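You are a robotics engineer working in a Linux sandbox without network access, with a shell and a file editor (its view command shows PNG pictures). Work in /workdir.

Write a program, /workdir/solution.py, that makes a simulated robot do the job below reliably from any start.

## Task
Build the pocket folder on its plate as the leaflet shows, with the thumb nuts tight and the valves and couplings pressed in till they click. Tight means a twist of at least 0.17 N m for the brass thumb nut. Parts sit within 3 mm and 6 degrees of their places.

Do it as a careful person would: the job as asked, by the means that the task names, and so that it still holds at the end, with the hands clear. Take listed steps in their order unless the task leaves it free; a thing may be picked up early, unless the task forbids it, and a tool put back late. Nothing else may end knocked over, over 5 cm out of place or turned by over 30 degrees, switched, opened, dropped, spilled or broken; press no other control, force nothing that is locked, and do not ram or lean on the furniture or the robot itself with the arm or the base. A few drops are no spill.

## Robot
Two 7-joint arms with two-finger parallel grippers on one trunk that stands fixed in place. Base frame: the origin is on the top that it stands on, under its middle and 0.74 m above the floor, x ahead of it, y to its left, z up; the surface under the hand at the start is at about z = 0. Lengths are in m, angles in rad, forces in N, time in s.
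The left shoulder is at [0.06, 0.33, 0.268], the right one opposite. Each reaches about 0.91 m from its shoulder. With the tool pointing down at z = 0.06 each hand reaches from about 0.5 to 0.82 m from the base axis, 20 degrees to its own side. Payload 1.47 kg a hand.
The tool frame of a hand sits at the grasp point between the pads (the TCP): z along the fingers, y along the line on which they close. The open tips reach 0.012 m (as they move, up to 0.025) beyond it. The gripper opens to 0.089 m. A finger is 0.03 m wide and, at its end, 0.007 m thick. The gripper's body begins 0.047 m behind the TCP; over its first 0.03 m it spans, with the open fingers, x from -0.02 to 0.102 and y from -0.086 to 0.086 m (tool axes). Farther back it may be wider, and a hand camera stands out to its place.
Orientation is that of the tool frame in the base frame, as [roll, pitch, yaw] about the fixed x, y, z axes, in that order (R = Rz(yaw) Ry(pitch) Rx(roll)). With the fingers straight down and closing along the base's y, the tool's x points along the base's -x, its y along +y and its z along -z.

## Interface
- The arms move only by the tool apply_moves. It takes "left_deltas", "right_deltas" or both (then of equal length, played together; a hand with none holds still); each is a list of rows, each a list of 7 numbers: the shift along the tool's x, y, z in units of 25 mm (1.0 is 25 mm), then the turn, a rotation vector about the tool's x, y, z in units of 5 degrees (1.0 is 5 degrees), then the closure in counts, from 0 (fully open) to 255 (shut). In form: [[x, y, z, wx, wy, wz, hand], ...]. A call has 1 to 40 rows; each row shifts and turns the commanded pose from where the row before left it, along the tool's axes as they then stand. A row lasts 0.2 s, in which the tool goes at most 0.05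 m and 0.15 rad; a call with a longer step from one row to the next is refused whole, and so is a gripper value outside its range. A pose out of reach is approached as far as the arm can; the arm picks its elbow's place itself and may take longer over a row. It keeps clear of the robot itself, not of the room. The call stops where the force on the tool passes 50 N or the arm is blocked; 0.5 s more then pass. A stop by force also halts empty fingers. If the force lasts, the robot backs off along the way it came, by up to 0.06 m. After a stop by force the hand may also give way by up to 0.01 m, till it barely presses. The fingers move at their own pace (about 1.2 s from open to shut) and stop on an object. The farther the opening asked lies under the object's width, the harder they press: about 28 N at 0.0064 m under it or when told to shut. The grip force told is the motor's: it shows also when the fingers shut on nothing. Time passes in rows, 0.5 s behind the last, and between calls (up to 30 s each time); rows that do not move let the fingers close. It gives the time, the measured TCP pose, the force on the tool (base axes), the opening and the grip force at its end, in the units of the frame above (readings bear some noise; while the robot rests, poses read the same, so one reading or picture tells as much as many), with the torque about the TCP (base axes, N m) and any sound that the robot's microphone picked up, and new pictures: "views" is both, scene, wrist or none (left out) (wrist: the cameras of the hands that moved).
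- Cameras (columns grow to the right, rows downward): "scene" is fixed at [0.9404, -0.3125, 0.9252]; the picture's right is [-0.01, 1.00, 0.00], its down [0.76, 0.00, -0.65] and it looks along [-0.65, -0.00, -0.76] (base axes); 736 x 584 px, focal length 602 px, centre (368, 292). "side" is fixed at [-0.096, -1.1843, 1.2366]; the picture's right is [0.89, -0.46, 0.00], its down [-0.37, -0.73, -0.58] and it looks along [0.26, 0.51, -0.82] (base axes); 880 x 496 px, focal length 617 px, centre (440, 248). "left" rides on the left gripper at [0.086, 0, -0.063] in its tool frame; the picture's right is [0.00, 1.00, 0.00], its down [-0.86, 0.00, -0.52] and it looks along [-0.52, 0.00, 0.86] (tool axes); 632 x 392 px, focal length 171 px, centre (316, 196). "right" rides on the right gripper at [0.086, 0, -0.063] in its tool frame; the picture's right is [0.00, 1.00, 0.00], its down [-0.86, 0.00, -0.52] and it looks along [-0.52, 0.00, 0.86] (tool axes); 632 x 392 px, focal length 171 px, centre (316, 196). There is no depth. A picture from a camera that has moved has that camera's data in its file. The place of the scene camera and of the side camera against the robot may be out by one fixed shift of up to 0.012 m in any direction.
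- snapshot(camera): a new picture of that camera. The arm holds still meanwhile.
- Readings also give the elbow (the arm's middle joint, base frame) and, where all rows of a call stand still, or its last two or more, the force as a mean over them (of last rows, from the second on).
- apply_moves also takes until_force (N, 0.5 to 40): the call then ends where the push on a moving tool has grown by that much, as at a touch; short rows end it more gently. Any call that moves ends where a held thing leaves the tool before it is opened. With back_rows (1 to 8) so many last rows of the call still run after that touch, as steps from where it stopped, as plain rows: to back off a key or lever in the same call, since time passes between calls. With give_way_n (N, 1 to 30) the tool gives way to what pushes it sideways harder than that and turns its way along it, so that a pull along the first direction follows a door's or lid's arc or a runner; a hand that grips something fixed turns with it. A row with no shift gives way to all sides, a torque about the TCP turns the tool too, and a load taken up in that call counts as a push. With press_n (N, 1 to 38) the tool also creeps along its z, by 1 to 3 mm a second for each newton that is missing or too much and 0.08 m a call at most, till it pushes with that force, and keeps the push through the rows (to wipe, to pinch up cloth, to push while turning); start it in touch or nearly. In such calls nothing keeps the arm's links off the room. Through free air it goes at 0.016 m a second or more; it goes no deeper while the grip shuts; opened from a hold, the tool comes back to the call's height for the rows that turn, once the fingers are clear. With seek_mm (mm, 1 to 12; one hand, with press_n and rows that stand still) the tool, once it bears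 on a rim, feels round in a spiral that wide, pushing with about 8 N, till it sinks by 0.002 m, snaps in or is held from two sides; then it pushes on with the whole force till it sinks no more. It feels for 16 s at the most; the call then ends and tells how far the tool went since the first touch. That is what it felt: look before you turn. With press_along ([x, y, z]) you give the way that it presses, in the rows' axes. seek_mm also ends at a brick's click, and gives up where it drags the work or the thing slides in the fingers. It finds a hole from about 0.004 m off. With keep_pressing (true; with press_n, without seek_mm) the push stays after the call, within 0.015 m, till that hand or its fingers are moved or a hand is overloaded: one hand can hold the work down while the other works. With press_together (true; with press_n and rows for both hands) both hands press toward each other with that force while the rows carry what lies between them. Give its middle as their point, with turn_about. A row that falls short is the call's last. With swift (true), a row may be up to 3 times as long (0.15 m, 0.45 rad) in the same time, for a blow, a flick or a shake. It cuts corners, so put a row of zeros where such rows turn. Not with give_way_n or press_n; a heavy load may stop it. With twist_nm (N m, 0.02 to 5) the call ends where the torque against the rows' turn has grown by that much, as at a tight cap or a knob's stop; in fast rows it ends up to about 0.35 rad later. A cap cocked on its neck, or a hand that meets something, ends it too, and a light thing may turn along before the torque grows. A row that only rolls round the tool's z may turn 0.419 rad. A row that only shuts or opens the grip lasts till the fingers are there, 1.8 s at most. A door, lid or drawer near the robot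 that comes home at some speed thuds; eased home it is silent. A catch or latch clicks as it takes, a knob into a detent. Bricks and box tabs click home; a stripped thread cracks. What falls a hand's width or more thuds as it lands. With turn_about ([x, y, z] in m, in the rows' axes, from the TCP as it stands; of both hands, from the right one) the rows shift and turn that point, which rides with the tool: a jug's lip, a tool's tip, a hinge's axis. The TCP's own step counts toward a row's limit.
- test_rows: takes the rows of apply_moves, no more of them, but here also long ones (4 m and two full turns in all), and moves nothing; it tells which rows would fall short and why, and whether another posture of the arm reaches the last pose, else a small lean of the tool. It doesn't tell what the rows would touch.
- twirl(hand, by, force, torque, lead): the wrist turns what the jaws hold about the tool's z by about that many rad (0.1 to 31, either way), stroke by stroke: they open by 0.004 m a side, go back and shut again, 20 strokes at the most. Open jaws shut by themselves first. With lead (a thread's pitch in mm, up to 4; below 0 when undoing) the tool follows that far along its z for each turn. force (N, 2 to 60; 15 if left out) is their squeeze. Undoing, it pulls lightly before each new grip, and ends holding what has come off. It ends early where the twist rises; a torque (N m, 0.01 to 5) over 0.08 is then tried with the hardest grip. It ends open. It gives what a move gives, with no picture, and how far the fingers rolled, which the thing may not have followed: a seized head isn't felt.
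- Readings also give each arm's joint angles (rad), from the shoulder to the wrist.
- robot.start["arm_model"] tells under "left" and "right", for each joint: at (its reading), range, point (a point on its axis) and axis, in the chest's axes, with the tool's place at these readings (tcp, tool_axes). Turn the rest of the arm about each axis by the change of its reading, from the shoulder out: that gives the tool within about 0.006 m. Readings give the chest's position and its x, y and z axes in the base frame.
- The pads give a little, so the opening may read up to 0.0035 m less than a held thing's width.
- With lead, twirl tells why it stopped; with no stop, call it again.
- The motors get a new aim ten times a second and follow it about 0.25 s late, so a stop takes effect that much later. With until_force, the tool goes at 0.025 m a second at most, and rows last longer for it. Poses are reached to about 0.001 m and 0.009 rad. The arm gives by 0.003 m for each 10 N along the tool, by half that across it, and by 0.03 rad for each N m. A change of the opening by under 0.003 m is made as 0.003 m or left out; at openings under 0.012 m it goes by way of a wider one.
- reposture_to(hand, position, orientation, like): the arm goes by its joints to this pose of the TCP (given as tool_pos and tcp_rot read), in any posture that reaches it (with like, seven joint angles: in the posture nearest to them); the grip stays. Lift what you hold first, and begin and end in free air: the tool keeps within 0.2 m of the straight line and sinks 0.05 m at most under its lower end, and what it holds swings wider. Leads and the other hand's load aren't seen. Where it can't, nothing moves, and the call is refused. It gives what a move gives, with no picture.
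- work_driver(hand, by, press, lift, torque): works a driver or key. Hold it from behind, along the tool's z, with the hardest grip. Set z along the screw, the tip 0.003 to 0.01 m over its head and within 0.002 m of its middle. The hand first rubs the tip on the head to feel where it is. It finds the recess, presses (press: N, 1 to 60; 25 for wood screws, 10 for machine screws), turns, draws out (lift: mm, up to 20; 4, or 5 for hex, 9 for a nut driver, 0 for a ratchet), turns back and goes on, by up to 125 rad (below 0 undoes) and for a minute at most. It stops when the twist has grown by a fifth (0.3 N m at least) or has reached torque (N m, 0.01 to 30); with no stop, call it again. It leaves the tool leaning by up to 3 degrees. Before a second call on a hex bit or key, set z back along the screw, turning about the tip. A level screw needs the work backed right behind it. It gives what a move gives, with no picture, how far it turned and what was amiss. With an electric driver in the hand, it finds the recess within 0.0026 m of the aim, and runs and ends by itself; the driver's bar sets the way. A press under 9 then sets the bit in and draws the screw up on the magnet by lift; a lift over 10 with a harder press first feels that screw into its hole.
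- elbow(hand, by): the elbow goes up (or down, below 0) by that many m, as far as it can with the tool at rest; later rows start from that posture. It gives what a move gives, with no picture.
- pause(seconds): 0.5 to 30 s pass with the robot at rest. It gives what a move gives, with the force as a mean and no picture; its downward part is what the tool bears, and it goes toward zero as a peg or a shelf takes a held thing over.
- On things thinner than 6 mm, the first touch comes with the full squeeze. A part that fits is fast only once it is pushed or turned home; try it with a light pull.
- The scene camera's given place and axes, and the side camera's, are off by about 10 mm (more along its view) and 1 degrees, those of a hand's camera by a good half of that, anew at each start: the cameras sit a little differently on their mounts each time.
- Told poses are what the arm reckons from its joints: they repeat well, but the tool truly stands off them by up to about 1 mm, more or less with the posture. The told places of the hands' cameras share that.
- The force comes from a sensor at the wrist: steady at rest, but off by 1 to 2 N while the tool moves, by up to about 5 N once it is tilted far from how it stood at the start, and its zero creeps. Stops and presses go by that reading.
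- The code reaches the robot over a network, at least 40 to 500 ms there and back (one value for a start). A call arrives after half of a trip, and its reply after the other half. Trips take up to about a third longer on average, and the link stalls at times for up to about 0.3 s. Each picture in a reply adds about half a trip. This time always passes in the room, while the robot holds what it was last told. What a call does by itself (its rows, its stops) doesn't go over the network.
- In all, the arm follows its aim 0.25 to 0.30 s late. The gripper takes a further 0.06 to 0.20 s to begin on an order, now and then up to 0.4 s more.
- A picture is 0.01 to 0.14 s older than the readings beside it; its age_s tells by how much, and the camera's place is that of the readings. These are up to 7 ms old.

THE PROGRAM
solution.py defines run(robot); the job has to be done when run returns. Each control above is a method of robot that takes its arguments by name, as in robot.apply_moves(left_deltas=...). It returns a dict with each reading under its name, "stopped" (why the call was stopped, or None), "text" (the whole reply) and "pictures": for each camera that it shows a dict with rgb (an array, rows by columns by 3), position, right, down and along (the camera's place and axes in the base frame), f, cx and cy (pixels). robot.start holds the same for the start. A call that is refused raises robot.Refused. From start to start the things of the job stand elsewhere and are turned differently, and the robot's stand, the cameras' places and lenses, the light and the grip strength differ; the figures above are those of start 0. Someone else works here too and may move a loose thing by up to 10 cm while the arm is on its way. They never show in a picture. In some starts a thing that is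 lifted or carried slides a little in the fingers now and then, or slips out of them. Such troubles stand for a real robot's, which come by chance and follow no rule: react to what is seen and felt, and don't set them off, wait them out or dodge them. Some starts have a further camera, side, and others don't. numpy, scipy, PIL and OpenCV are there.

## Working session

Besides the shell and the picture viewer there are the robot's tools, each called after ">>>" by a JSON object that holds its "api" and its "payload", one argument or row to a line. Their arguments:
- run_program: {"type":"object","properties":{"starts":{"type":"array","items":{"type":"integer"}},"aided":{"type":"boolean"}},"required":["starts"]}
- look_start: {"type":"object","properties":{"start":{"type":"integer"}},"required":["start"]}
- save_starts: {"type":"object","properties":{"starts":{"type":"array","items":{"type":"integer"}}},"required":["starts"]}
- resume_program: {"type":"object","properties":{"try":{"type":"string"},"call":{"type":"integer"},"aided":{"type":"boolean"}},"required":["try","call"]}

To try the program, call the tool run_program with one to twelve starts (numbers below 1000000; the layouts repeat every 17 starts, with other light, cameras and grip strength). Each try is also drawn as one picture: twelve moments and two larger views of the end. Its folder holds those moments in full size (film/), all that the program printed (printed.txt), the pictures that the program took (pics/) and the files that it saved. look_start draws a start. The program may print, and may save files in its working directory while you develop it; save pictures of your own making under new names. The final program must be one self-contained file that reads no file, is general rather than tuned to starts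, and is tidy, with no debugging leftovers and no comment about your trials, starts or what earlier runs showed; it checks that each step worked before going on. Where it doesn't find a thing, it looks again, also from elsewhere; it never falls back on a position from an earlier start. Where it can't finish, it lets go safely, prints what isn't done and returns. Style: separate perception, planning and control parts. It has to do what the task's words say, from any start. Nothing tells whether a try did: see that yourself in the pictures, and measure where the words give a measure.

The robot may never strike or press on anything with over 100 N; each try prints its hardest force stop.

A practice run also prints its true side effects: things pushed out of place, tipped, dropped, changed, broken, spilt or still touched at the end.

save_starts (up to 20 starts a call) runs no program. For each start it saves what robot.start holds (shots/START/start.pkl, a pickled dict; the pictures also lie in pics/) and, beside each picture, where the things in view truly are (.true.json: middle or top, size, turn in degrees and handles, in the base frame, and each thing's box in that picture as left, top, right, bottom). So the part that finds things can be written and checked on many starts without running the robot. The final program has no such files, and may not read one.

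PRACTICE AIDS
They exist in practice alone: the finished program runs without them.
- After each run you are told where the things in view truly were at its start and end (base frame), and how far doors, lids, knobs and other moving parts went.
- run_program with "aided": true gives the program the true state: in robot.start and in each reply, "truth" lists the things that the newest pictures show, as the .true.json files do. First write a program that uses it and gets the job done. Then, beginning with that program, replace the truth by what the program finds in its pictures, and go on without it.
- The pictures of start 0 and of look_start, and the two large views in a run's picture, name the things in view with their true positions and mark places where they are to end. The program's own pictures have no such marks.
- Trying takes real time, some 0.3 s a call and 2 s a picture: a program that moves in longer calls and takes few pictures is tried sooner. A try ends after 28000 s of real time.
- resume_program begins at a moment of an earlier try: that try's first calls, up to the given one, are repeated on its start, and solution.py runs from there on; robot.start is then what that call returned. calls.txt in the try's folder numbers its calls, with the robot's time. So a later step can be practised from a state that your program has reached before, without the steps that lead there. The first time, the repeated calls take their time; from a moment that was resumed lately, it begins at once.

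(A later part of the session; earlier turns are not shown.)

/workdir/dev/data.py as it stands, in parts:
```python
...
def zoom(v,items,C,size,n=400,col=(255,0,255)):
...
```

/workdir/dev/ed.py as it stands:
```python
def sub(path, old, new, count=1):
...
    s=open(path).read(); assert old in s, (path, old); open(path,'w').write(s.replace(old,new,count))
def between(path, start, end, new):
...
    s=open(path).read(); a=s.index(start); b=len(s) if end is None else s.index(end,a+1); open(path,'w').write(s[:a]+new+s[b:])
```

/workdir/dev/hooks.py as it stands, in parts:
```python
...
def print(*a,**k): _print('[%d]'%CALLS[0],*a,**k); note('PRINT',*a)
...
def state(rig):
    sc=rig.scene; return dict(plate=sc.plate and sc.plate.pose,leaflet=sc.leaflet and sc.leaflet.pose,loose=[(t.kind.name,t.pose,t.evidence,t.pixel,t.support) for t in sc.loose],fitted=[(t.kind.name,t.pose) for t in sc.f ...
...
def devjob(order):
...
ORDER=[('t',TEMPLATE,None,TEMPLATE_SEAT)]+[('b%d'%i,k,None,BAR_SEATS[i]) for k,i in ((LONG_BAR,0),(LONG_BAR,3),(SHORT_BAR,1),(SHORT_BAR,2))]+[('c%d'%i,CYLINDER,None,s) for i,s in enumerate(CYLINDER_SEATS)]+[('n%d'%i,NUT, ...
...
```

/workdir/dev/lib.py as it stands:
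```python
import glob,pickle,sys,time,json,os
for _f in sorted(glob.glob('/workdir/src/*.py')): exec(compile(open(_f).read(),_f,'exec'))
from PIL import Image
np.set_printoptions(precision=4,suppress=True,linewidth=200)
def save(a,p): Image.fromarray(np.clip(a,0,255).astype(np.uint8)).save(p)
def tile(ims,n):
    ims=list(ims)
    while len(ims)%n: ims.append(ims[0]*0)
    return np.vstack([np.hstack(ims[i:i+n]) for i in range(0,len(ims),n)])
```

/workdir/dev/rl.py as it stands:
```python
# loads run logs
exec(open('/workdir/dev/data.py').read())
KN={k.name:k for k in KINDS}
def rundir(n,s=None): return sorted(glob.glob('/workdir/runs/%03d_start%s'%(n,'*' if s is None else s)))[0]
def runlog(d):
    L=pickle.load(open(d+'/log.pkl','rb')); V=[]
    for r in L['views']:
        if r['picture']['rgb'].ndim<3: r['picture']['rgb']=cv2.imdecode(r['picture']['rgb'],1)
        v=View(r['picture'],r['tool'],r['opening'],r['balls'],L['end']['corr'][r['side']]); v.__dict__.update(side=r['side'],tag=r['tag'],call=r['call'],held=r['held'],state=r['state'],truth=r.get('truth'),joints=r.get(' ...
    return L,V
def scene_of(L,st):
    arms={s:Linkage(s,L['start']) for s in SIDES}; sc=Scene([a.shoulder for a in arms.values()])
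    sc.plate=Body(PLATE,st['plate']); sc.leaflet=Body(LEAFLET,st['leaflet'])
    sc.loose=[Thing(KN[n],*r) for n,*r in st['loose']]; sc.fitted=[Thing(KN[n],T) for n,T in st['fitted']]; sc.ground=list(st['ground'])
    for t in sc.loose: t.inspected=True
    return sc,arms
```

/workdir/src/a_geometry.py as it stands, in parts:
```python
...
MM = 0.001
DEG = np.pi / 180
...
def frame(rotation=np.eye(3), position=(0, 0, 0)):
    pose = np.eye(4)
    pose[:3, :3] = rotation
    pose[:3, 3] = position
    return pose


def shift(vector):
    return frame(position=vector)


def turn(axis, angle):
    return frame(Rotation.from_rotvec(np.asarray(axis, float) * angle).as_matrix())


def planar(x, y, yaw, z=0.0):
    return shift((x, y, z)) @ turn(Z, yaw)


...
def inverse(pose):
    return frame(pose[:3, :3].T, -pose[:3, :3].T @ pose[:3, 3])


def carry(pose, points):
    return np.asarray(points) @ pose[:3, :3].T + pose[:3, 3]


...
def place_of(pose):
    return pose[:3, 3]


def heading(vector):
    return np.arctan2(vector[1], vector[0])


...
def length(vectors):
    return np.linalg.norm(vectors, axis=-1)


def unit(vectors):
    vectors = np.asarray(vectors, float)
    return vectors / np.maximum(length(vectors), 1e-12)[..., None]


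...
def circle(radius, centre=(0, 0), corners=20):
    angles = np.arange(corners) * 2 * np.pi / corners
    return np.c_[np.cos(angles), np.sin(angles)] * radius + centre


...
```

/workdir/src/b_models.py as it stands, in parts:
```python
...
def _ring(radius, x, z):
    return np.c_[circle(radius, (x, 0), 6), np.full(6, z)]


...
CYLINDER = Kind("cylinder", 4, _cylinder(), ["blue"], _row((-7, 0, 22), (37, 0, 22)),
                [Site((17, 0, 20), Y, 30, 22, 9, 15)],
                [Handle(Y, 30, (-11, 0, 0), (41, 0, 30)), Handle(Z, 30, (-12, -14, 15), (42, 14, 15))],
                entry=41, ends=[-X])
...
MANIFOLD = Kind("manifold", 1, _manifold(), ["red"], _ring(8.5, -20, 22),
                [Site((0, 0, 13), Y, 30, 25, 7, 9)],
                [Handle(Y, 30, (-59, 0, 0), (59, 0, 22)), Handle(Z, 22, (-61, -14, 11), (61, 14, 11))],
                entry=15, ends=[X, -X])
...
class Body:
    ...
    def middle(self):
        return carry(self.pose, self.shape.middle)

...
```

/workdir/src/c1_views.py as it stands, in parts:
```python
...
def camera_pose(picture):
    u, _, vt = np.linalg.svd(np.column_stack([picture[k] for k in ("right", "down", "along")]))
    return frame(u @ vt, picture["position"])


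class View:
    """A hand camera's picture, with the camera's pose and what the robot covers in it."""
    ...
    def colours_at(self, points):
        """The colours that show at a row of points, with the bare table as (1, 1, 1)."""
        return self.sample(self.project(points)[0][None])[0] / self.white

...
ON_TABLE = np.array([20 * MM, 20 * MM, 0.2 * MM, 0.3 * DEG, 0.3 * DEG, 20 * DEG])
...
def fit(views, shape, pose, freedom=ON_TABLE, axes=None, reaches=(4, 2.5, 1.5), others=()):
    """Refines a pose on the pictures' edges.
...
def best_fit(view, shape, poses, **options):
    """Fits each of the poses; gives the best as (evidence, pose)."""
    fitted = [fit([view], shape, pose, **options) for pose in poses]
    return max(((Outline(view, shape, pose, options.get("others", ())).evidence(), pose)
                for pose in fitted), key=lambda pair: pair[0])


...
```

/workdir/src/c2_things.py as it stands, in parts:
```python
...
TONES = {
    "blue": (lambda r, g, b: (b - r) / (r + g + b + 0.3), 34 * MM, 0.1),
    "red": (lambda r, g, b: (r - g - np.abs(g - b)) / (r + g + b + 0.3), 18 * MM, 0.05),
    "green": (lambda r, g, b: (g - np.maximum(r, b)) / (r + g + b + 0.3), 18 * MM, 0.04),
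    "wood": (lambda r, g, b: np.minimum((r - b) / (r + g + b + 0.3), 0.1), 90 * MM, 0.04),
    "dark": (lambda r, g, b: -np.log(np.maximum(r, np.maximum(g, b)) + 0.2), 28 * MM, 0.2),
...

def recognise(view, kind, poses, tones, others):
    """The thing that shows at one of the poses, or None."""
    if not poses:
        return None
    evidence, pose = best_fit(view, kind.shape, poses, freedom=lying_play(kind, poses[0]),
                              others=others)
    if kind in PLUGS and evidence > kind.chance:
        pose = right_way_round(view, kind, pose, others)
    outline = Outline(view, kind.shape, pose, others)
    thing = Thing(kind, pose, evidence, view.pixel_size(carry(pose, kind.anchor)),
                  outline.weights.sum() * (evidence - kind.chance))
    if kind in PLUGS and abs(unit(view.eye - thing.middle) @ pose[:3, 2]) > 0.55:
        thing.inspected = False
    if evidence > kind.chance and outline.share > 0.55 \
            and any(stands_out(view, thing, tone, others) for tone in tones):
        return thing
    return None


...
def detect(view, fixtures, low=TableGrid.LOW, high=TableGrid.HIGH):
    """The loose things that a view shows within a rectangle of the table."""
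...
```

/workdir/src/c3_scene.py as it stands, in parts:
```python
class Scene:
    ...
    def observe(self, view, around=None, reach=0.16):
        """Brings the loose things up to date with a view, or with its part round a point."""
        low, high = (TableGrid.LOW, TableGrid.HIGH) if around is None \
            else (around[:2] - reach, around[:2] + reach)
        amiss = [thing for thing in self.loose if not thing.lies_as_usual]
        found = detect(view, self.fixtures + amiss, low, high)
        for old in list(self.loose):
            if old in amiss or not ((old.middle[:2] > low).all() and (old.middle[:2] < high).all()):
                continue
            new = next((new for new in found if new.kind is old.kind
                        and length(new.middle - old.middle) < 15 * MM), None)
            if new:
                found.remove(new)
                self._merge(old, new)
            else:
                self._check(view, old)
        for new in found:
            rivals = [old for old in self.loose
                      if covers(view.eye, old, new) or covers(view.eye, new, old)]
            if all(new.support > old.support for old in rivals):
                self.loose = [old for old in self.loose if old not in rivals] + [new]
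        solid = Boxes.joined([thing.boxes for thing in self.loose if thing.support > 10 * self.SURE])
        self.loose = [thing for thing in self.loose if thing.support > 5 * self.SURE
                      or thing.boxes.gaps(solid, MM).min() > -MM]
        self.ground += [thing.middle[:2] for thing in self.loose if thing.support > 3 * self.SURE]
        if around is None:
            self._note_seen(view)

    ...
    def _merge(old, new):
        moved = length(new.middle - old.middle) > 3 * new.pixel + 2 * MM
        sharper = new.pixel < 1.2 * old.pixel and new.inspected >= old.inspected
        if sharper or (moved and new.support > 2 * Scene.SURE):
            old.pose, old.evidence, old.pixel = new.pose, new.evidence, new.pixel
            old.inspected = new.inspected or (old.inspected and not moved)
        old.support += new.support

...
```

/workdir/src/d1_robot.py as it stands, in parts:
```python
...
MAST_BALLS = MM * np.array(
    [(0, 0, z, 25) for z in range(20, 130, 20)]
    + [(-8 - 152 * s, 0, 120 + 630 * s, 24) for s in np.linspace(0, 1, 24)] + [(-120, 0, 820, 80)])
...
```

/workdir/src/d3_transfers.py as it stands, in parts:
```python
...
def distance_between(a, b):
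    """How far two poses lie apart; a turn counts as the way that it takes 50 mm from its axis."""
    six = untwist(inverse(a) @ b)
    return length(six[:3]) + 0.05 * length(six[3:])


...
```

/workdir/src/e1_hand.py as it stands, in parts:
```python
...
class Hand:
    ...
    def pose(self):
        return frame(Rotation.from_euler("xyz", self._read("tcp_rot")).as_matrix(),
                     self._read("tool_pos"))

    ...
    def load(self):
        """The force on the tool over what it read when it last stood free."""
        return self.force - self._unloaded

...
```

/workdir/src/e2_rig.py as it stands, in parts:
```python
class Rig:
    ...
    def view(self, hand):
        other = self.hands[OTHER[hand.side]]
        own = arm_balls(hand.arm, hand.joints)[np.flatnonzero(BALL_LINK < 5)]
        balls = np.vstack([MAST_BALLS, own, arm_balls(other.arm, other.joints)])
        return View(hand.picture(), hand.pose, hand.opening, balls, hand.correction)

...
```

```bash
cd /workdir && cat src/c1_views.py | sed -n 1,140p; cat runs/033_start94/pics/428_left.json; cat dev/data.py
```

```text
# =============================================================================
# Perception
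# =============================================================================

class TableGrid:
    """Square cells that cover the table round the robot; rows run along x."""

    LOW, HIGH = np.array([-0.36, -1.08]), np.array([0.88, 1.08])

    def __init__(self, cell, height, low=LOW, high=HIGH):
        self.cell = cell
        xs, ys = (np.arange(a, b, cell, dtype=np.float32) for a, b in zip(low, high))
        self.points = np.stack(np.meshgrid(xs, ys, np.float32(height), indexing="ij"), -1)[:, :, 0]


def camera_pose(picture):
    u, _, vt = np.linalg.svd(np.column_stack([picture[k] for k in ("right", "down", "along")]))
    return frame(u @ vt, picture["position"])


class View:
    """A hand camera's picture, with the camera's pose and what the robot covers in it."""

    def __init__(self, picture, tool, opening, robot_balls, correction):
        self.colours = picture["rgb"].astype(np.float32)
        self.size = np.array(self.colours.shape[1::-1])
        self.focal, self.centre = picture["f"], np.array([picture["cx"], picture["cy"]])
        self.told, self.tool, self.opening = camera_pose(picture), tool, opening
        self._robot_depth = self._depth_of(robot_balls)
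        self._fields = {}
        self.correct(correction)

    def correct(self, correction):
        """Sets how the camera truly sits against its told pose."""
        self.pose = self.told @ correction
        self.eye = place_of(self.pose)
        self._fingers = np.zeros(self.size[::-1], np.uint8)
        lattice = np.array(list(itertools.product(np.linspace(-1, 1, 5), repeat=3)))
        boxes = gripper(self.opening).boxes[:VISIBLE_BOXES].at(self.tool)
        for pose, half in zip(boxes.poses, boxes.halves):
            pixels, depths = self.project(carry(pose, lattice * half))
            hull = cv2.convexHull(np.round(pixels[depths > 0.01]).astype(np.int32))
            cv2.fillConvexPoly(self._fingers, hull, 1)
        self._fingers = cv2.dilate(self._fingers, np.ones((3, 3))) > 0

    def _depth_of(self, balls, step=4):
        columns, rows = np.meshgrid(*(np.arange(step / 2, n + step, step) for n in self.size))
        rays = np.dstack([(np.dstack([columns, rows]) - self.centre) / self.focal,
                          np.ones_like(rows)]).astype(np.float32)
        centres = carry(inverse(self.told), balls[:, :3]).astype(np.float32)
        along = unit(rays).astype(np.float32) @ centres.T
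        met = (along > 0) & (length(centres) ** 2 - along ** 2 < (balls[:, 3] + 0.008) ** 2)
        depth = np.where(met, along, 9).min(2) / length(rays)
        return np.kron(depth, np.ones((step, step)))

    def project(self, points):
        local = carry(inverse(self.pose), points)
        depths = np.maximum(local[..., 2], 1e-3)
        return self.centre + self.focal * local[..., :2] / depths[..., None], depths

    def shows(self, points):
        """Which points lie in the picture, not behind the robot."""
        pixels, depths = self.project(points)
        inside = ((pixels > 3) & (pixels < self.size - 3)).all(-1) & (depths > 0.02)
        column, row = np.moveaxis(np.where(inside[..., None], pixels, 0).astype(int), -1, 0)
        return inside & ~self._fingers[row, column] & (depths < self._robot_depth[row, column])

    def pixel_size(self, points):
        """The width of a pixel at the points."""
        return self.project(points)[1] / self.focal

    def slant(self, points):
        return np.arccos(unit(self.eye - points)[..., 2])

    def sample(self, pixels, image=None, method=cv2.INTER_LINEAR):
        return cv2.remap(self.colours if image is None else image,
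                         np.clip(pixels - 0.5, -9, 9999).astype(np.float32), None, method,
                         borderMode=cv2.BORDER_REPLICATE)

    def colours_at(self, points):
        """The colours that show at a row of points, with the bare table as (1, 1, 1)."""
        return self.sample(self.project(points)[0][None])[0] / self.white

    def covered(self, hulls, points):
        """Which points lie in the picture where one of these convex sets of corners shows."""
        mask = np.zeros(self.size[::-1], np.uint8)
        for hull in hulls:
            pixels, depths = self.project(hull)
            if depths.min() > 0.01:
                cv2.fillConvexPoly(mask, cv2.convexHull(np.round(pixels - 0.5).astype(np.int32)), 1)
        mask = cv2.dilate(mask, np.ones((3, 3)))
        return self.sample(self.project(points)[0], mask, cv2.INTER_NEAREST) > 0

    def from_above(self, grid):
        """The colours on a grid, with the bare table as (1, 1, 1), and where they are known."""
        known = self.shows(grid.points)
        colours = self.sample(self.project(grid.points)[0])
        return colours / self.white, known

    def white(self):
        """The colour of the bare table."""
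        pixels = self.colours[::3, ::3].reshape(-1, 3)
        light = pixels[pixels.min(1) > 0.75 * np.percentile(pixels.min(1), 92)]
        return np.median(light, 0)

    def edge_field(self, level):
        """Per pixel how clearly an edge runs there, as a vector at twice its normal's angle."""
        if level not in self._fields:
            image = cv2.resize(self.colours / self.white, None, fx=0.5 ** level, fy=0.5 ** level,
                               interpolation=cv2.INTER_AREA)
            image = cv2.GaussianBlur(image, None, 0.6)
            gx, gy = (cv2.Scharr(image, -1, dx, 1 - dx) / 32 for dx in (1, 0))
            xx, yy, xy = (cv2.GaussianBlur(product.mean(2), None, 0.7)
                          for product in (gx * gx, gy * gy, gx * gy))
            floor = 0.012 ** 2 + 3 * np.percentile(xx + yy, 30)
            field = np.dstack([xx - yy, 2 * xy]) / (xx + yy + floor)[..., None]
            field[cv2.resize(self._fingers.astype(np.uint8), field.shape[1::-1]) > 0] = 0
            self._fields[level] = np.pad(field[1:-1, 1:-1], ((1, 1), (1, 1), (0, 0)))
        return self._fields[level]


class Outline:
    """The edge points of a shape that a view should show, and where they fall in it."""

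    def __init__(self, view, shape, pose, others=()):
        self.view = view
        eye = carry(inverse(pose), view.eye)
        weights = shape.facing(eye)[0]
        index = np.flatnonzero(weights)
        index = index[~shape.hides(eye, shape.points[index])]
        whole = weights[index].sum()
        index = index[view.shows(carry(pose, shape.points[index]))]
        for other in others:
            index = index[~other.hides(view.eye, carry(pose, shape.points[index]))]
        self.share = weights[index].sum() / whole
        self.local, self.painted = shape.points[index], shape.painted[index]
        points = carry(pose, self.local)
{"position": [0.331, -0.306, 0.142], "right": [-0.9954, -0.0957, -0.0048], "down": [-0.0846, 0.8534, 0.5145], "along": [-0.0452, 0.5124, -0.8575], "f": 171.2, "cx": 316.0, "cy": 196.0, "age_s": 0.045}exec(open('/workdir/dev/lib.py').read())
def load(k):
    L=pickle.load(open(f'/workdir/data/{k}.pkl','rb')); arms={s:Linkage(s,L['start']) for s in ('left','right')}
    views=[]
    for s in L['shots']:
        c=s['cam']
        if c=='scene': continue
        rd=s['rd']; tool=frame(Rotation.from_euler('xyz',rd[c+'_tcp_rot']).as_matrix(),rd[c+'_tool_pos'])
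        balls=[MAST_BALLS]
        for side,a in arms.items():
            b=arm_balls(a,np.array(rd[side+'_joint angles'])*a.signs)
            balls.append(b if side!=c else b[:len(BALL_LINK)][BALL_LINK<5])
        v=View(s['pic'],tool,rd[c+'_grip_width'],np.vstack(balls),np.eye(4)); v.side=c; v.tag=s['tag']; views.append(v)
    return L,views
def draw(v,items,scale=1,col=(255,0,255)):
    im=cv2.resize(v.colours.astype(np.uint8),None,fx=scale,fy=scale,interpolation=cv2.INTER_CUBIC)
    for shape,T in items:
        for x,y in Outline(v,shape,T).pixels*scale-.5: cv2.circle(im,(int(x*16),int(y*16)),12,col,-1,cv2.LINE_AA,4)
    return im
def zoom(v,items,C,size,n=400,col=(255,0,255)):
    C=np.array(C); a=unit(C-v.eye); up=Z if abs(a[2])<0.97 else v.pose[:3,1]; r=unit(np.cross(a,up)); d=np.cross(a,r)
    g=(np.arange(n)+.5)/n*size-size/2; im=np.clip(v.sample(v.project(C+g[None,:,None]*r+g[:,None,None]*d)[0],method=cv2.INTER_CUBIC),0,255).astype(np.uint8).copy()
    D=length(C-v.eye)
    for shape,T in items:
        P=carry(T,Outline(v,shape,T).local)-v.eye
        for x,y in np.c_[P@r,P@d]/(P@a)[:,None]*D/size*n+n/2-.5:
            if 0<=x<n and 0<=y<n: cv2.circle(im,(int(x*16),int(y*16)),12,col,-1,cv2.LINE_AA,4)
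    return im
def loadcal(k):
    L,views=load(k); CAL=pickle.load(open('/workdir/data/cal.pkl','rb'))
    near='right' if CAL[k,'left'][1][1,3]<0 else 'left'
    for v in views: v.correct(CAL[k,v.side][0])
    return L,views,CAL[k,near][1],near
```

```bash
cd /workdir && cat >> dev/rl.py <<'E'
import json
def picview(d,n,opening=0.042):
    f=glob.glob('%s/pics/%03d_*.png'%(d,n))[0]; p=json.load(open(f[:-3]+'json')); p['rgb']=cv2.imread(f)[...,::-1].copy()
    mount=frame(np.column_stack([[0,1,0],[-0.857,0,-0.515],[-0.515,0,0.857]]),[0.086,0,-0.063])
    tool=camera_pose(p)@inverse(mount)
    return View(p,tool,opening,MAST_BALLS,np.eye(4))
E
cat > dev/t40.py <<'E'
exec(open('/workdir/dev/rl.py').read())
d=rundir(33,94); v=picview(d,428)
found=detect(v,[],np.array([0.16,-0.36]),np.array([0.48,-0.04]))
for t in found: print(t.kind.name,t.middle.round(3),round(t.evidence,2),round(t.support),np.degrees(heading(t.pose[:3,0])).round())
T=planar(0.32,-0.203,96*DEG)@shift(-CYLINDER.shape.middle*(1,1,0)); twin=shift((33*MM,0,0))@turn(Z,np.pi)
ims=[]
for P in (T,T@twin):
    e,p=best_fit(v,CYLINDER.shape,[P],freedom=ON_TABLE); print(e,place_of(p))
    ims.append(zoom(v,[(CYLINDER.shape,p)],T[:3,3]+(0,.02,.02),0.16,600))
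    for x in (0,33): print(x,TONES['brass'][0](*v.colours_at(carry(p,np.c_[circle(4.6,(x,0),8),np.full(8,30)]*MM)).T).round(2))
cv2.imwrite('/tmp/m.png',np.hstack(ims)[...,::-1])
E
OMP_NUM_THREADS=1 python dev/t40.py
```

```text
rack [ 0.455 -0.198  0.008] 0.87 244 89.0
cylinder [ 0.352 -0.291  0.014] 0.9 210 19.0
cylinder [ 0.327 -0.201  0.015] 0.87 127 95.0
valve [ 0.268 -0.227  0.007] 0.45 15 -121.0
0.15734831456993792 [ 0.3219 -0.2331 -0.0001]
0 [-0.38 -0.39 -0.38 -0.42 -0.44 -0.39 -0.37 -0.36]
33 [-0.31 -0.28 -0.21 -0.3  -0.31 -0.27  0.05 -0.27]
0.12324044622693389 [ 0.3175 -0.2033 -0.0001]
0 [-0.31 -0.3  -0.14 -0.25 -0.31 -0.28 -0.12 -0.3 ]
33 [-0.47 -0.44 -0.36 -0.36 -0.38 -0.39 -0.35 -0.41]
```

View /tmp/m.png

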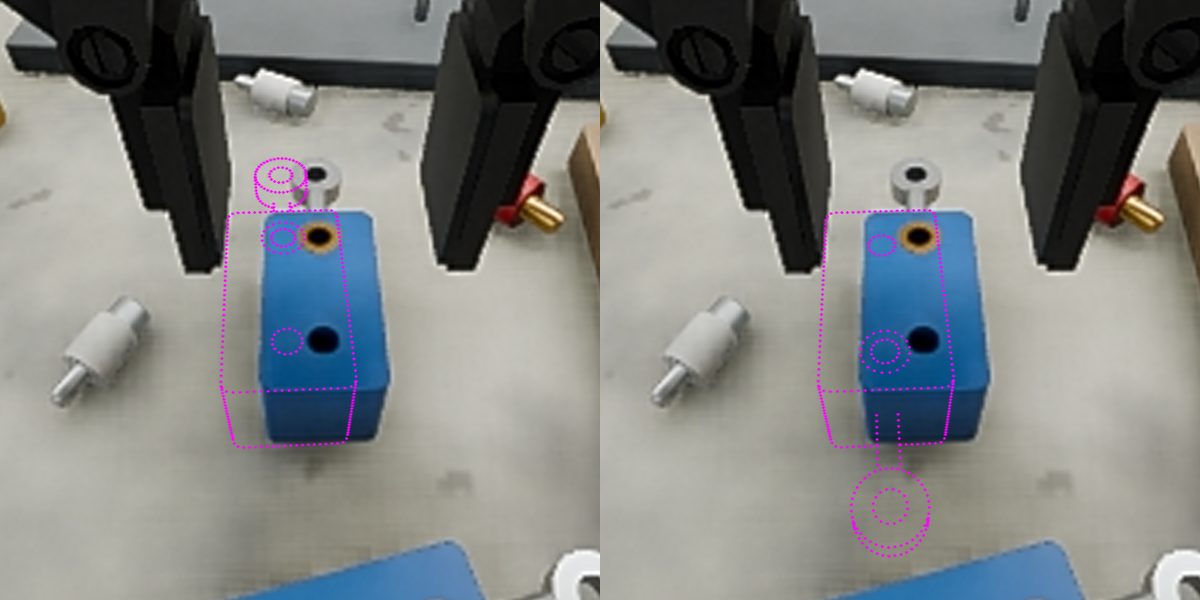

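```bash
cd /workdir && sed -n 315,363p src/b_models.py && grep -n "by_its_rings" src/*.py && sed -n 268,298p src/b_models.py && cat dev/ed.py
```

```text
class Body:
    """A shape at a pose."""

    def __init__(self, shape, pose):
        self.shape, self.pose = shape, pose

    @property
    def middle(self):
        return carry(self.pose, self.shape.middle)

    @property
    def boxes(self):
        return self.shape.boxes.at(self.pose)

    @property
    def floor(self):
        return carry(self.pose, self.shape.corners)[:, 2].min()

    @property
    def top(self):
        return carry(self.pose, self.shape.corners)[:, 2].max()

    def hides(self, eye, points, grown=0.0):
        back = inverse(self.pose)
        return self.shape.hides(carry(back, eye), carry(back, points), grown)


class Thing(Body):
    """A part, with the evidence and pixel size of its best view and the support of all views."""

    def __init__(self, kind, pose, evidence=0.0, pixel=np.inf, support=0.0):
        super().__init__(kind.shape, pose)
        self.kind, self.evidence, self.pixel, self.support = kind, evidence, pixel, support
        self.inspected = pixel < 0.75 * MM

    @property
    def down(self):
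        return -self.pose[2, :3]

    @property
    def lean(self):
        """How far it is turned out of the way in which it usually lies."""
        return angle_between(self.down, self.kind.down)

    @property
    def lies_as_usual(self):
        return self.lean < 3 * DEG and self.floor < 3 * MM
src/c2_things.py:108:def by_its_rings(views, kind, pose):
src/c2b_strays.py:148:        thing.pose = by_its_rings(views, kind, thing.pose)
src/c3_scene.py:101:        thing.pose = by_its_rings([view], thing.kind, pose)

def _bar_kind(name, half, hole):
    sites = [Site((0, 0, 10), Y, 22, 11, 5, 5.3), Site((0, 0, 10), X, 22, 11, 5, 5.3, 0.3)]
    handles = [Handle(X, 22, (0, -11, 3), (0, 11, 15)), Handle(Y, 22, (-11, 0, 3), (11, 0, 15)),
               Handle(Y, 28, (4 - half, -3, 0), (half - 4, -3, 3))]
    return Kind(name, 2, _bar(half, hole), ["dark"], _row((6 - half, -7, 5), (half - 6, -7, 5)),
                sites, handles, entry=9, ends=[Y])


class PlugKind(Kind):
    """A part that lies on its side and is pushed into its hole stem first.

    On the shoulder of its body stands a narrower neck.  Sizes are given in mm.
    """

    def __init__(self, name, count, shape, tone, radius, shoulder, neck):
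        least, most = shape.corners[:, 2].min() / MM, shape.corners[:, 2].max() / MM
        sites = [Site((0, 0, shoulder / 2), Y, 2 * radius, shoulder / 2, radius - 1.5, radius - 1.5),
                 Site((0, 0, (least + most) / 2), Z, most - least, 2, 5, 5, 3)]
        core = _row((-0.57 * radius, 0, 0.25 * shoulder), (-0.57 * radius, 0, 0.75 * shoulder))
        handles = _diameters(2 * radius, 0, shoulder) \
            + [Handle(Z, most - least, (-0.8, -0.8, (least + most) / 2), (0.8, 0.8, (least + most) / 2))]
        super().__init__(name, count, shape, [tone], core, sites, handles, -least, X, is_round=True,
                         chance=0.3)
        self.shoulder, self.neck = shoulder * MM, neck * MM


RACK = Kind("rack", 1, _rack(), ["wood"], _row((-60, 0, 16), (60, 0, 16)))
TEMPLATE = Kind("template", 1, _template(), ["dark"], _ring(5, 0, 19),
                _all_round(17, 22, 2, 8, 12), _diameters(22, 10, 23), entry=9)
LONG_BAR, SHORT_BAR = _bar_kind("long bar", 48, 32), _bar_kind("short bar", 28, 20)
def sub(path, old, new, count=1):
    path='/workdir/src/'+path.removesuffix('.py')+'.py' if '/' not in path else path
    s=open(path).read(); assert old in s, (path, old); open(path,'w').write(s.replace(old,new,count))
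def between(path, start, end, new):
    path='/workdir/src/'+path.removesuffix('.py')+'.py' if '/' not in path else path
    s=open(path).read(); a=s.index(start); b=len(s) if end is None else s.index(end,a+1); open(path,'w').write(s[:a]+new+s[b:])
```

```bash
cd /workdir && cat > /tmp/e.py <<'E'
exec(open('/workdir/dev/ed.py').read())
between('c2_things','def by_its_rings','def recognise','''# For the things that look much alike from both ends: the tone of a ring on top that tells
# the ends apart, points on that ring, and the half turn that swaps the ends.
RINGS = {MANIFOLD: ("red", MANIFOLD.core, turn(Z, np.pi)),
         CYLINDER: ("brass", _ring(4.6, 33, 30) * MM, planar(32 * MM, 0, np.pi))}


def by_its_ring(views, kind, pose):
    """The same pose, or its reverse where only that has the coloured ring in the right place."""
    views = [view for view in views if unit(view.eye - place_of(pose)) @ pose[:3, 2] > 0.5]
    if kind not in RINGS or not views:
        return pose
    tone, ring, half_turn = RINGS[kind]
    right, reversed_ = (np.mean([TONES[tone][0](*view.colours_at(carry(each, ring)).T) for view in views])
                        for each in (pose, pose @ half_turn))
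    return fit(views, kind.shape, pose @ half_turn, ON_TABLE) if reversed_ > right + 0.05 else pose


''')
sub('c2b_strays','by_its_rings','by_its_ring'); sub('c3_scene','by_its_rings','by_its_ring')
sub('b_models','''    @property
    def down(self):
        return -self.pose[2, :3]
''','''    @property
    def anchor(self):
        return carry(self.pose, self.kind.anchor)

    @property
    def down(self):
        return -self.pose[2, :3]
''')
sub('c3_scene','length(new.middle - old.middle) < 15 * MM','length(new.anchor - old.anchor) < 15 * MM')
sub('c3_scene','moved = length(new.middle - old.middle)','moved = length(new.anchor - old.anchor)')
E
python /tmp/e.py && grep -n "def fit" -A32 src/c1_views.py && grep -n "ON_TABLE =" src/*.py && sed -n 135,150p src/c2b_strays.py
```

```text
210:def fit(views, shape, pose, freedom=ON_TABLE, axes=None, reaches=(4, 2.5, 1.5), others=()):
211-    """Refines a pose on the pictures' edges.
212-
213-    The freedom tells how far it may well shift along and turn about the axes.
214-    """
215-    axes = shift(carry(pose, shape.middle)) if axes is None else axes
216-    local, six = inverse(axes) @ pose, np.zeros(6)
217-    for reach in reaches:
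218-        outlines = [Outline(view, shape, pose, others).snap(reach) for view in views]
219-        for _ in range(3):
220-            moved = axes @ shift(six[:3])
221-            misfits, weights, slopes = (np.concatenate(part) for part in zip(
222-                *(outline.equations(pose, [moved], 0.35 * reach) for outline in outlines)))
223-            six -= np.linalg.solve(slopes.T * weights @ slopes + np.diag(freedom ** -2.0),
224-                                   slopes.T @ (weights * misfits) + six / freedom ** 2)
225-            pose = axes @ twist(six) @ local
226-    return pose
227-
228-
229-def calibrate(views, plate, plate_is_known=False):
230-    """Finds how a hand's camera truly sits, and the plate's pose, from views of the plate."""
231-    play = 0.5 * MM if plate_is_known else 0.05
232-    freedom = np.r_[play, play, 1e-5, 1e-4, 1e-4, 3 * play, [6 * MM] * 3, [0.6 * DEG] * 3]
233-    state, start = np.zeros(12), plate
234-    for reach in (12, 8, 5, 3, 2, 1.5):
235-        for view in views:
236-            view.correct(twist(state[6:]))
237-        outlines = [Outline(view, PLATE, plate).snap(reach) for view in views]
238-        for _ in range(3):
239-            misfits, weights, slopes = (np.concatenate(part) for part in zip(
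240-                *(outline.equations(plate, [plate, outline.view.pose], 0.3 * reach)
241-                  for outline in outlines)))
242-            slopes[:, 6:] *= -1
src/c1_views.py:202:ON_TABLE = np.array([20 * MM, 20 * MM, 0.2 * MM, 0.3 * DEG, 0.3 * DEG, 20 * DEG])

    poses = (pose for pose in free_guesses(views, kind, spot) if not is_sunk(kind.shape, pose, floors, 8 * MM))
    rough = best(refined(pose, reaches=(6, 3), near=()) for pose in itertools.islice(poses, 24))
    poses = [thing.pose for thing in rough[:5]]
    centre = shift(kind.anchor * Z if kind in PLUGS else kind.shape.middle)
    poses += [pose @ centre @ turn(axis, np.pi) @ inverse(centre) for pose in poses[:1] for axis in (X, Y, Z)]
    for thing in best(map(refined, poses))[:1]:
        flat = settled(thing, floors)
        flat = refined(flat, lying_play(kind, flat))
        if flat.support > 0.9 * thing.support:
            thing = flat
        elif thing.floor > floor_at(floors, thing.middle) + 2 * MM:
            thing.evidence -= 0.05
        thing.pose = by_its_ring(views, kind, thing.pose)
        return thing
    return None
```

```bash
cd /workdir && cat > dev/t41.py <<'E'
exec(open('/workdir/dev/rl.py').read())
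out=[]
for d in sorted(glob.glob('/workdir/runs/03[12]_*')):
    if not os.path.exists(d+'/log.pkl'): continue
    L,V=runlog(d)
    for v,nxt in zip(V,V[1:]):
        if not v.tag.startswith('_go_to'): continue
        for n,T,*r in v.state['loose']:
            k=KN[n]
            if k in RINGS and length((carry(T,k.anchor)-place_of(v.tool))[:2])<0.06:
                e,p=best_fit(v,k.shape,[T],freedom=ON_TABLE); tone,ring,h=RINGS[k]
                e2,p2=best_fit(v,k.shape,[p@h],freedom=ON_TABLE)
                s=lambda P:TONES[tone][0](*v.colours_at(carry(P,ring)).T).mean()
                out.append((n[:3],d[-2:],v.call,round(e,2),round(e2,2),round(s(p)-s(p@h),2),round(s(p2@h)-s(p2),2),round(distance_between(by_its_ring([v],k,p2),p)/MM,1)))
for o in out: print(*o)
E
OMP_NUM_THREADS=1 python dev/t41.py | column -c 200
```

```text
bash: column: command not found
Exception ignored on flushing sys.stdout:
BrokenPipeError: [Errno 32] Broken pipe
```

```bash
cd /workdir && OMP_NUM_THREADS=1 python dev/t41.py | paste - - - 
```

```text
cyl 71 242 -0.02 -0.02 0.0 0.0 186.8	cyl 71 256 0.83 0.55 0.16 0.16 0.1	cyl 71 287 0.8 0.71 -0.02 -0.01 187.1
cyl 71 319 0.83 0.59 0.44 0.45 1.6	cyl 71 347 0.8 0.51 0.09 0.12 0.2	cyl 71 371 0.83 0.6 0.44 0.34 0.6
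cyl 71 414 0.85 0.61 0.46 0.35 0.7	man 71 810 0.94 0.93 0.26 0.26 0.1	cyl 73 290 0.84 0.49 0.26 0.26 0.1
cyl 73 342 0.83 0.58 0.52 0.53 0.5	cyl 73 384 0.81 0.46 0.18 0.2 0.3	cyl 73 409 0.82 0.48 0.14 0.17 0.1
cyl 73 432 0.81 0.59 0.43 0.4 0.4	man 73 886 0.92 0.91 0.37 0.37 0.2	cyl 78 150 0.83 0.47 0.2 0.22 0.2
cyl 78 177 0.87 0.48 0.23 0.22 0.2	cyl 78 202 0.83 0.5 0.18 0.2 0.2	cyl 78 202 0.78 0.51 0.13 0.17 0.9
cyl 78 299 0.82 0.61 0.16 0.16 0.4	man 78 765 0.88 0.87 0.94 0.94 0.3	man 78 788 0.87 0.85 1.05 1.05 0.3
man 78 809 0.88 0.88 -1.05 -1.05 157.2	man 78 866 0.89 0.91 -0.62 -0.62 157.1	man 78 889 0.94 0.95 -0.93 -0.93 157.3
man 78 946 0.89 0.91 -0.62 -0.62 157.2	man 78 1004 0.89 0.91 -0.61 -0.61 157.3	man 78 1062 0.88 0.9 -0.63 -0.63 157.1
man 78 1119 0.89 0.91 -0.61 -0.61 157.1	man 78 1147 0.94 0.93 0.76 0.76 0.3	man 78 1179 0.93 0.91 0.65 0.65 0.3
cyl 80 264 0.86 0.58 0.38 0.32 0.5	cyl 80 286 0.8 0.55 0.24 0.25 0.2	man 80 635 0.88 0.85 1.06 1.06 0.0
man 80 658 0.92 0.9 0.4 0.4 0.3	cyl 85 396 0.79 0.55 0.19 0.2 0.3	cyl 85 427 0.83 0.51 0.41 0.4 0.6
cyl 85 448 0.77 0.5 0.27 0.27 0.8	cyl 85 470 0.76 0.48 0.4 0.39 0.4	cyl 85 501 0.82 0.47 0.35 0.35 0.5
man 85 1096 0.84 0.82 0.53 0.53 0.2	cyl 86 204 0.79 0.54 0.21 0.21 0.5	cyl 86 227 0.79 0.49 0.38 0.38 0.5
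cyl 86 250 0.82 0.56 0.36 0.34 0.8	cyl 86 277 0.83 0.49 0.43 0.39 0.4	man 86 1130 0.9 0.89 0.76 0.76 0.1
cyl 87 284 0.84 0.58 0.29 0.29 0.5	cyl 87 307 0.83 0.53 0.18 0.18 0.4	cyl 87 332 0.54 0.65 0.18 0.33 3.6
man 87 1113 0.89 0.88 0.44 0.44 0.1	cyl 88 313 0.83 0.55 0.11 0.13 0.4	cyl 88 334 0.8 0.56 0.31 0.3 0.5
cyl 88 357 0.8 0.57 0.25 0.24 0.7	cyl 88 382 0.86 0.48 0.33 0.32 0.1	cyl 88 412 0.84 0.57 0.29 0.27 0.5
man 88 1090 0.94 0.93 0.32 0.32 0.3	cyl 89 225 0.8 0.5 0.25 0.26 0.3	cyl 89 243 0.81 0.58 0.37 0.32 0.5
cyl 89 272 0.82 0.51 0.17 0.19 0.3	cyl 89 295 0.86 0.61 0.36 0.32 0.7	man 89 992 0.86 0.85 0.67 0.67 0.2
cyl 90 226 0.84 0.49 0.17 0.18 0.3	cyl 90 244 0.82 0.48 0.14 0.16 0.1	cyl 90 267 0.79 0.58 0.34 0.3 0.8
cyl 90 290 0.85 0.58 0.17 0.19 0.5	man 90 1353 0.92 0.91 0.33 0.33 0.2	
```

```bash
cd /workdir && cat > solution.py <<'E'
exec(open('/workdir/dev/hooks.py').read())
run=devjob(ORDER[:13])
E
cat dev/lg.sh dev/sum.sh
```

```text
#!/bin/bash
# lg.sh run start fromcall tocall ; T=1 keeps torques
awk -v a=${3:-0} -v b=${4:-99999} '$1 ~ /^[0-9]+$/ {c=$1} c>=a && c<=b' runs/$(printf %03d $1)_start$2/log.txt | sed -E -e 's/<fit<job//; s/<job<run//; s/; the commanded pose.*//; s/apply //; s/, /,/g; s/ \((left|right) hand\)//; s/the force on the tool changed by as much as was asked/touch/; s/<_install//; s/ +/ /g' | if [ -z "$T" ]; then sed -e 's/ T \[[^]]*\]//'; else cat; fi | cut -c1-${W:-170}
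#!/bin/bash
# sum.sh run start from to [pattern]
awk -v a=${3:-0} -v b=${4:-99999} '$1 ~ /^[0-9]+$/ {c=$1} c>=a && c<=b && ($1=="#" || $1=="PRINT") {print c, $0}' runs/$(printf %03d $1)_start$2/log.txt | grep -E "${5:-PRINT|_plan|_examine|strays}" | sed -E 's/ +/ /g; s/# //; s/\[ /[/g; s/ \]/]/g; s/\b0\././g' | cut -c1-${W:-150}
```

>>> {"api": "run_program", "payload": {
  "starts": [93,95]
}}

```text
start 93: the program ran to its end; ended at 1922 s after 929 calls; force stops 0; side effects: none; picture: runs/034_start93/film.png
truly, at the start (base frame, m): pocket template middle [0.471, 0.521, 0.013], turned -178.0 degrees; long folding bar middle [0.267, 0.514, 0.014], turned 0.0 degrees; air cylinder middle [0.074, 0.118, 0.015], turned 114.0 degrees; short folding bar middle [0.068, 0.46, 0.014], turned -89.0 degrees; air cylinder middle [0.257, -0.164, 0.015], turned -139.0 degrees; short folding bar middle [0.068, 0.538, 0.014], turned -70.0 degrees; air cylinder middle [0.308, -0.063, 0.015], turned -179.0 degrees; long folding bar middle [0.223, 0.599, 0.014], turned 137.0 degrees; air cylinder middle [0.512, -0.281, 0.015], turned 98.0 degrees; air manifold middle [0.423, 0.66, 0.011], turned -38.0 degrees; brass thumb nut middle [0.155, 0.292, 0.007], turned -157.0 degrees; throttle valve middle [0.374, -0.209, 0.007], turned 131.0 degrees; brass thumb nut middle [0.61, -0.128, 0.007], turned -31.0 degrees; throttle valve middle [0.099, -0.153, 0.007], turned 82.0 degrees; brass thumb nut middle [0.303, -0.252, 0.007], turned 173.0 degrees; throttle valve middle [0.504, 0.12, 0.007], turned -79.0 degrees
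truly, at the end (base frame, m): pocket template middle [0.345, 0.201, 0.027], turned -90.0 degrees; long folding bar middle [0.357, 0.119, 0.028], turned 177.0 degrees; air cylinder middle [0.356, 0.081, 0.029], turned 177.0 degrees; short folding bar middle [0.274, 0.162, 0.028], turned 117.0 degrees; air cylinder middle [0.356, 0.319, 0.029], turned 3.0 degrees; short folding bar middle [0.274, 0.238, 0.028], turned 64.0 degrees; air cylinder middle [0.24, 0.145, 0.029], turned 117.0 degrees; long folding bar middle [0.358, 0.281, 0.028], turned 3.0 degrees; air cylinder middle [0.24, 0.256, 0.029], turned 63.0 degrees; air manifold middle [0.423, 0.66, 0.011], turned -38.0 degrees; brass thumb nut middle [0.354, 0.05, 0.051], turned -62.0 degrees; throttle valve middle [0.374, -0.209, 0.007], turned 131.0 degrees; brass thumb nut middle [0.212, 0.131, 0.051], turned 13.0 degrees; throttle valve middle [0.099, -0.153, 0.007], turned 82.0 degrees; brass thumb nut middle [0.354, 0.35, 0.051], turned -100.0 degrees; throttle valve middle [0.504, 0.12, 0.007], turned -79.0 degrees
[268] cylinder: the right hand fell short of its goal
[655] thumb nut: the left hand fell short of its goal
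[673] thumb nut: the left hand fell short of its goal
[686] thumb nut: the left hand fell short of its goal
[699] thumb nut: the left hand fell short of its goal
[711] thumb nut: the left hand fell short of its goal
[723] thumb nut: the left hand fell short of its goal
[735] thumb nut: the left hand fell short of its goal
[750] thumb nut: the left hand fell short of its goal
[762] thumb nut: the left hand fell short of its goal
[774] thumb nut: the left hand fell short of its goal
[786] thumb nut: the left hand fell short of its goal
[798] thumb nut: the left hand fell short of its goal
[926] fitted 13, clock 1922 cpu 188 real 1882 views 104

start 95: the program ran to its end; ended at 1862 s after 965 calls; force stops 0; side effects: none; picture: runs/034_start95/film.png
truly, at the start (base frame, m): pocket template middle [0.466, 0.436, 0.013], turned 157.0 degrees; long folding bar middle [0.263, 0.385, 0.014], turned -53.0 degrees; air cylinder middle [0.354, -0.361, 0.015], turned -177.0 degrees; short folding bar middle [0.339, 0.599, 0.014], turned 114.0 degrees; air cylinder middle [0.054, -0.12, 0.015], turned -132.0 degrees; short folding bar middle [0.027, 0.142, 0.014], turned -23.0 degrees; air cylinder middle [0.105, -0.202, 0.015], turned 76.0 degrees; long folding bar middle [0.125, 0.462, 0.014], turned -143.0 degrees; air cylinder middle [0.228, -0.264, 0.015], turned -153.0 degrees; air manifold middle [0.24, 0.573, 0.011], turned 121.0 degrees; brass thumb nut middle [0.47, -0.036, 0.007], turned -164.0 degrees; throttle valve middle [0.474, -0.16, 0.007], turned 40.0 degrees; brass thumb nut middle [0.238, -0.129, 0.007], turned 3.0 degrees; throttle valve middle [0.375, -0.096, 0.007], turned -178.0 degrees; brass thumb nut middle [0.471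, -0.091, 0.007], turned 174.0 degrees; throttle valve middle [0.175, -0.41, 0.007], turned -66.0 degrees
truly, at the end (base frame, m): pocket template middle [0.294, 0.101, 0.027], turned -90.0 degrees; long folding bar middle [0.308, 0.181, 0.028], turned 3.0 degrees; air cylinder middle [0.306, 0.22, 0.029], turned 3.0 degrees; short folding bar middle [0.224, 0.062, 0.028], turned 117.0 degrees; air cylinder middle [0.189, 0.156, 0.029], turned 63.0 degrees; short folding bar middle [0.224, 0.138, 0.028], turned 64.0 degrees; air cylinder middle [0.105, -0.202, 0.015], turned 76.0 degrees; long folding bar middle [0.309, 0.019, 0.028], turned 177.0 degrees; air cylinder middle [0.19, 0.045, 0.029], turned 117.0 degrees; air manifold middle [0.24, 0.573, 0.011], turned 121.0 degrees; brass thumb nut middle [0.304, -0.05, 0.051], turned 171.0 degrees; throttle valve middle [0.474, -0.16, 0.007], turned 40.0 degrees; brass thumb nut middle [0.304, 0.25, 0.051], turned 8.0 degrees; throttle valve middle [0.375, -0.096, 0.007], turned -178.0 degrees; brass thumb nut middle [0.162, 0.031, 0.051], turned -164.0 degrees; throttle valve middle [0.175, -0.41, 0.007], turned -66.0 degrees
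[178] short bar: it doesn't lie where it was seen
[281] cylinder: the left hand fell short of its goal
[302] cylinder: the left hand fell short of its goal
[323] cylinder: the left hand fell short of its goal
[340] cylinder: the left hand fell short of its goal
[361] cylinder: the left hand fell short of its goal
[382] cylinder: the left hand fell short of its goal
[403] cylinder: the left hand fell short of its goal
[424] cylinder: the left hand fell short of its goal
[445] cylinder: the left hand fell short of its goal
[462] cylinder: the left hand fell short of its goal
[483] cylinder: the left hand fell short of its goal
[504] cylinder: the left hand fell short of its goal
[525] cylinder: the left hand fell short of its goal
[546] cylinder: the left hand fell short of its goal
[555] STOP c3 a cylinder could not be fitted
[960] fitted 12, clock 1862 cpu 133 real 1706 views 87
```

```bash
cd /workdir && W=420 dev/lg.sh 34 95 268 283; echo; W=150 dev/sum.sh 34 95 260 560 "_plan"; grep -h "short\|meet" runs/034_start95/log.txt | grep -v PRINT | sed -E 's/F \[.*w [0-9.]+//; s/; the commanded.*//' | awk 'NR%3==0' | cut -c1-260 | head -20
```

```text
268 504s l touch<_lower<_find_pins [177.5 38.3 48.5] F [-0.2,0.3,1.5] w 0.0299
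 # _lower height -0.9 off [-0.3 -0.5 -0.9 -0.4 -0.2 0.6]
269 505s l set_opening<let_go<_leave [177.4 38.4 47.5] F [0.0,0.1,0.4] w 0.0363
270 506s l _leave<fit [177.3 38.3 92.7] F [-0.1,0.2,0.5] w 0.0363
271 snap left _verify<fit view 44
272 508s l lift<_verify [177.6 38.6 109.4] F [0.1,0.2,0.5] w 0.0363
 # measure_seated ev 0.87 [ 0.3 -0.4 -0.1 0. -0. 0.8]
 # measure_seated ev 0.57 [ 0.5 0.7 -0. -0. 0. -0.2]
 # measure_seated ev -0.04 [-0.2 -0.4 -0. -0. 0. 0.2]
 # measure_seated ev 0.28 [ 0.3 0.1 -0. -0. -0. -0.1]
 # stands_at cylinder True
 # search True lacks []
 # _plan cylinder left c2.4 tilt-0 op12 at [ 0.105 -0.202 0.014]
273 509s l set_opening<_go_to<_take [177.5 38.7 109.3] F [0.1,0.1,0.4] w 0.0416
274 511s l repos travel<arrive<_go_to [ 98.8 -170.1 120.5] F [0.1,0.4,0.2] w 0.0416 q [1.436,0.236,0.059,2.075,-0.021,0.829,1.262]
275 513s l reach<arrive<_go_to [ 92. -198.6 80.1] F [0.1,0.2,0.5] w 0.0416
276 snap left _go_to<_take<fit view 45
 # confirm True ev 0.85 sup 659 [ 0.1048 -0.2022 0.0142]
277 515s l reach<_take<fit [ 91.1 -199.4 79.9] F [0.2,0.1,0.4] w 0.0416
278 517s l reach<_take<fit [ 91. -198.5 47.5] F [0.2,0.3,0.3] w 0.0416 left hand out of reach,approached as far as the arm can: row 2 (row 2: the arm would meet the robot's body; short by 0.013 m and 0.0 rad)
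279 518s l reach<_take<fit [ 91.1 -198.5 47.7] F [0.1,0.1,0.2] w 0.0416 left hand out of reach,approached as far as the arm can: row 1 (row 1: the arm would meet the robot's body; short by 0.013 m and 0.0 rad)
280 518s l reach<_take<fit [ 91.1 -198.5 47.6] F [0.1,0.2,0.4] w 0.0416 left hand out of reach,approached as far as the arm can: row 1 (row 1: the arm would meet the robot's body; short by 0.013 m and 0.0 rad)
281 520s l _take<fit [ 92. -198.7 79.8] F [0.2,0.3,0.2] w 0.0416
PRINT cylinder: the left hand fell short of its goal
282 523s l lift<clear_hands<fit [ 92.1 -199.4 108.9] F [0.2,0.2,0.4] w 0.0416
283 524s l _back_away<travel<park [ 99. -170.1 109.1] F [0.1,0.0,0.4] w 0.0416

272 _plan cylinder left c2.4 tilt-0 op12 at [.105 -.202 .014]
290 _plan cylinder left c2.8 tilt-0 op12 at [.105 -.202 .014]
311 _plan cylinder left c2.9 tilt-15 op12 at [.106 -.202 .014]
332 _plan cylinder left c3.5 tilt14 op12 at [.107 -.202 .014]
349 _plan cylinder left c5.8 tilt1 op12 at [.107 -.202 .014]
370 _plan cylinder left c3.0 tilt15 op12 at [.105 -.202 .014]
391 _plan cylinder left c6.0 tilt-0 op12 at [.105 -.202 .014]
412 _plan cylinder left c2.2 tilt0 op12 at [.106 -.202 .014]
433 _plan cylinder left c6.0 tilt-15 op12 at [.105 -.202 .014]
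454 _plan cylinder left c6.5 tilt14 op12 at [.107 -.202 .014]
471 _plan cylinder left c2.1 tilt-1 op12 at [.107 -.202 .014]
492 _plan cylinder left c2.1 tilt-1 op12 at [.106 -.202 .014]
513 _plan cylinder left c5.2 tilt-1 op12 at [.107 -.202 .014]
534 _plan cylinder left c6.0 tilt16 op12 at [.106 -.202 .014]
556 _plan thumb nut left c2.6 tilt0 op12 at [.239 -.129 .007]
   # _plan short bar left c1.8 tilt0 op12 at [0.341 0.601 0.013]
278 517s l apply reach<_take<fit [  91.  -198.5   47.5] : the arm would meet the robot's body; short by 0.013 m and 0.0 rad)
299 558s l apply reach<_take<fit [  92.7 -199.    47.4] : the arm would meet the robot's body; short by 0.013 m and 0.0 rad)
303 562s l apply lift<clear_hands<fit [  93.  -199.   102.1] : the arm would meet the other arm; short by 0.006 m and 0.0 rad)
322 600s l apply reach<_take<fit [  87.7 -197.6   41. ] : the arm would meet the robot's body; short by 0.007 m and 0.0 rad)
340 638s l apply reach<arrive<_go_to [ 115.3 -194.1  100.9] : the arm would meet the other arm; short by 0.013 m and 0.0 rad)
359 674s l apply reach<_take<fit [  91.7 -198.8   48.2] : the arm would meet the robot's body; short by 0.013 m and 0.0 rad)
380 718s l apply reach<_take<fit [  86.6 -197.5   41.2] : the arm would meet the robot's body; short by 0.008 m and 0.0 rad)
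401 760s l apply reach<_take<fit [  92.5 -198.3   48. ] : the arm would meet the robot's body; short by 0.014 m and 0.0 rad)
421 801s l apply reach<_take<fit [  81.1 -195.    45.7] : the arm would meet the robot's body; short by 0.011 m and 0.0 rad)
425 805s l apply lift<clear_hands<fit [  81.  -196.4   99.6] : the arm would meet the other arm; short by 0.009 m and 0.0 rad)
444 846s l apply reach<_take<fit [  87.  -197.6   41.7] : the arm would meet the robot's body; short by 0.009 m and 0.0 rad)
462 886s l apply reach<arrive<_go_to [ 116.1 -194.1  101. ] : the arm would meet the other arm; short by 0.014 m and 0.0 rad)
482 927s l apply reach<_take<fit [ 103.8 -200.7   49. ] : the arm would meet the robot's body; short by 0.015 m and 0.0 rad)
503 964s l apply reach<_take<fit [  83.1 -195.9   45.9] : the arm would meet the robot's body; short by 0.012 m and 0.0 rad)
523 1005s l apply reach<_take<fit [ 104.4 -201.4   48.7] : the arm would meet the robot's body; short by 0.014 m and 0.0 rad)
543 1047s l apply reach<_take<fit [  87.3 -197.1   39.6] : the arm would meet the robot's body; short by 0.006 m and 0.0 rad)
```

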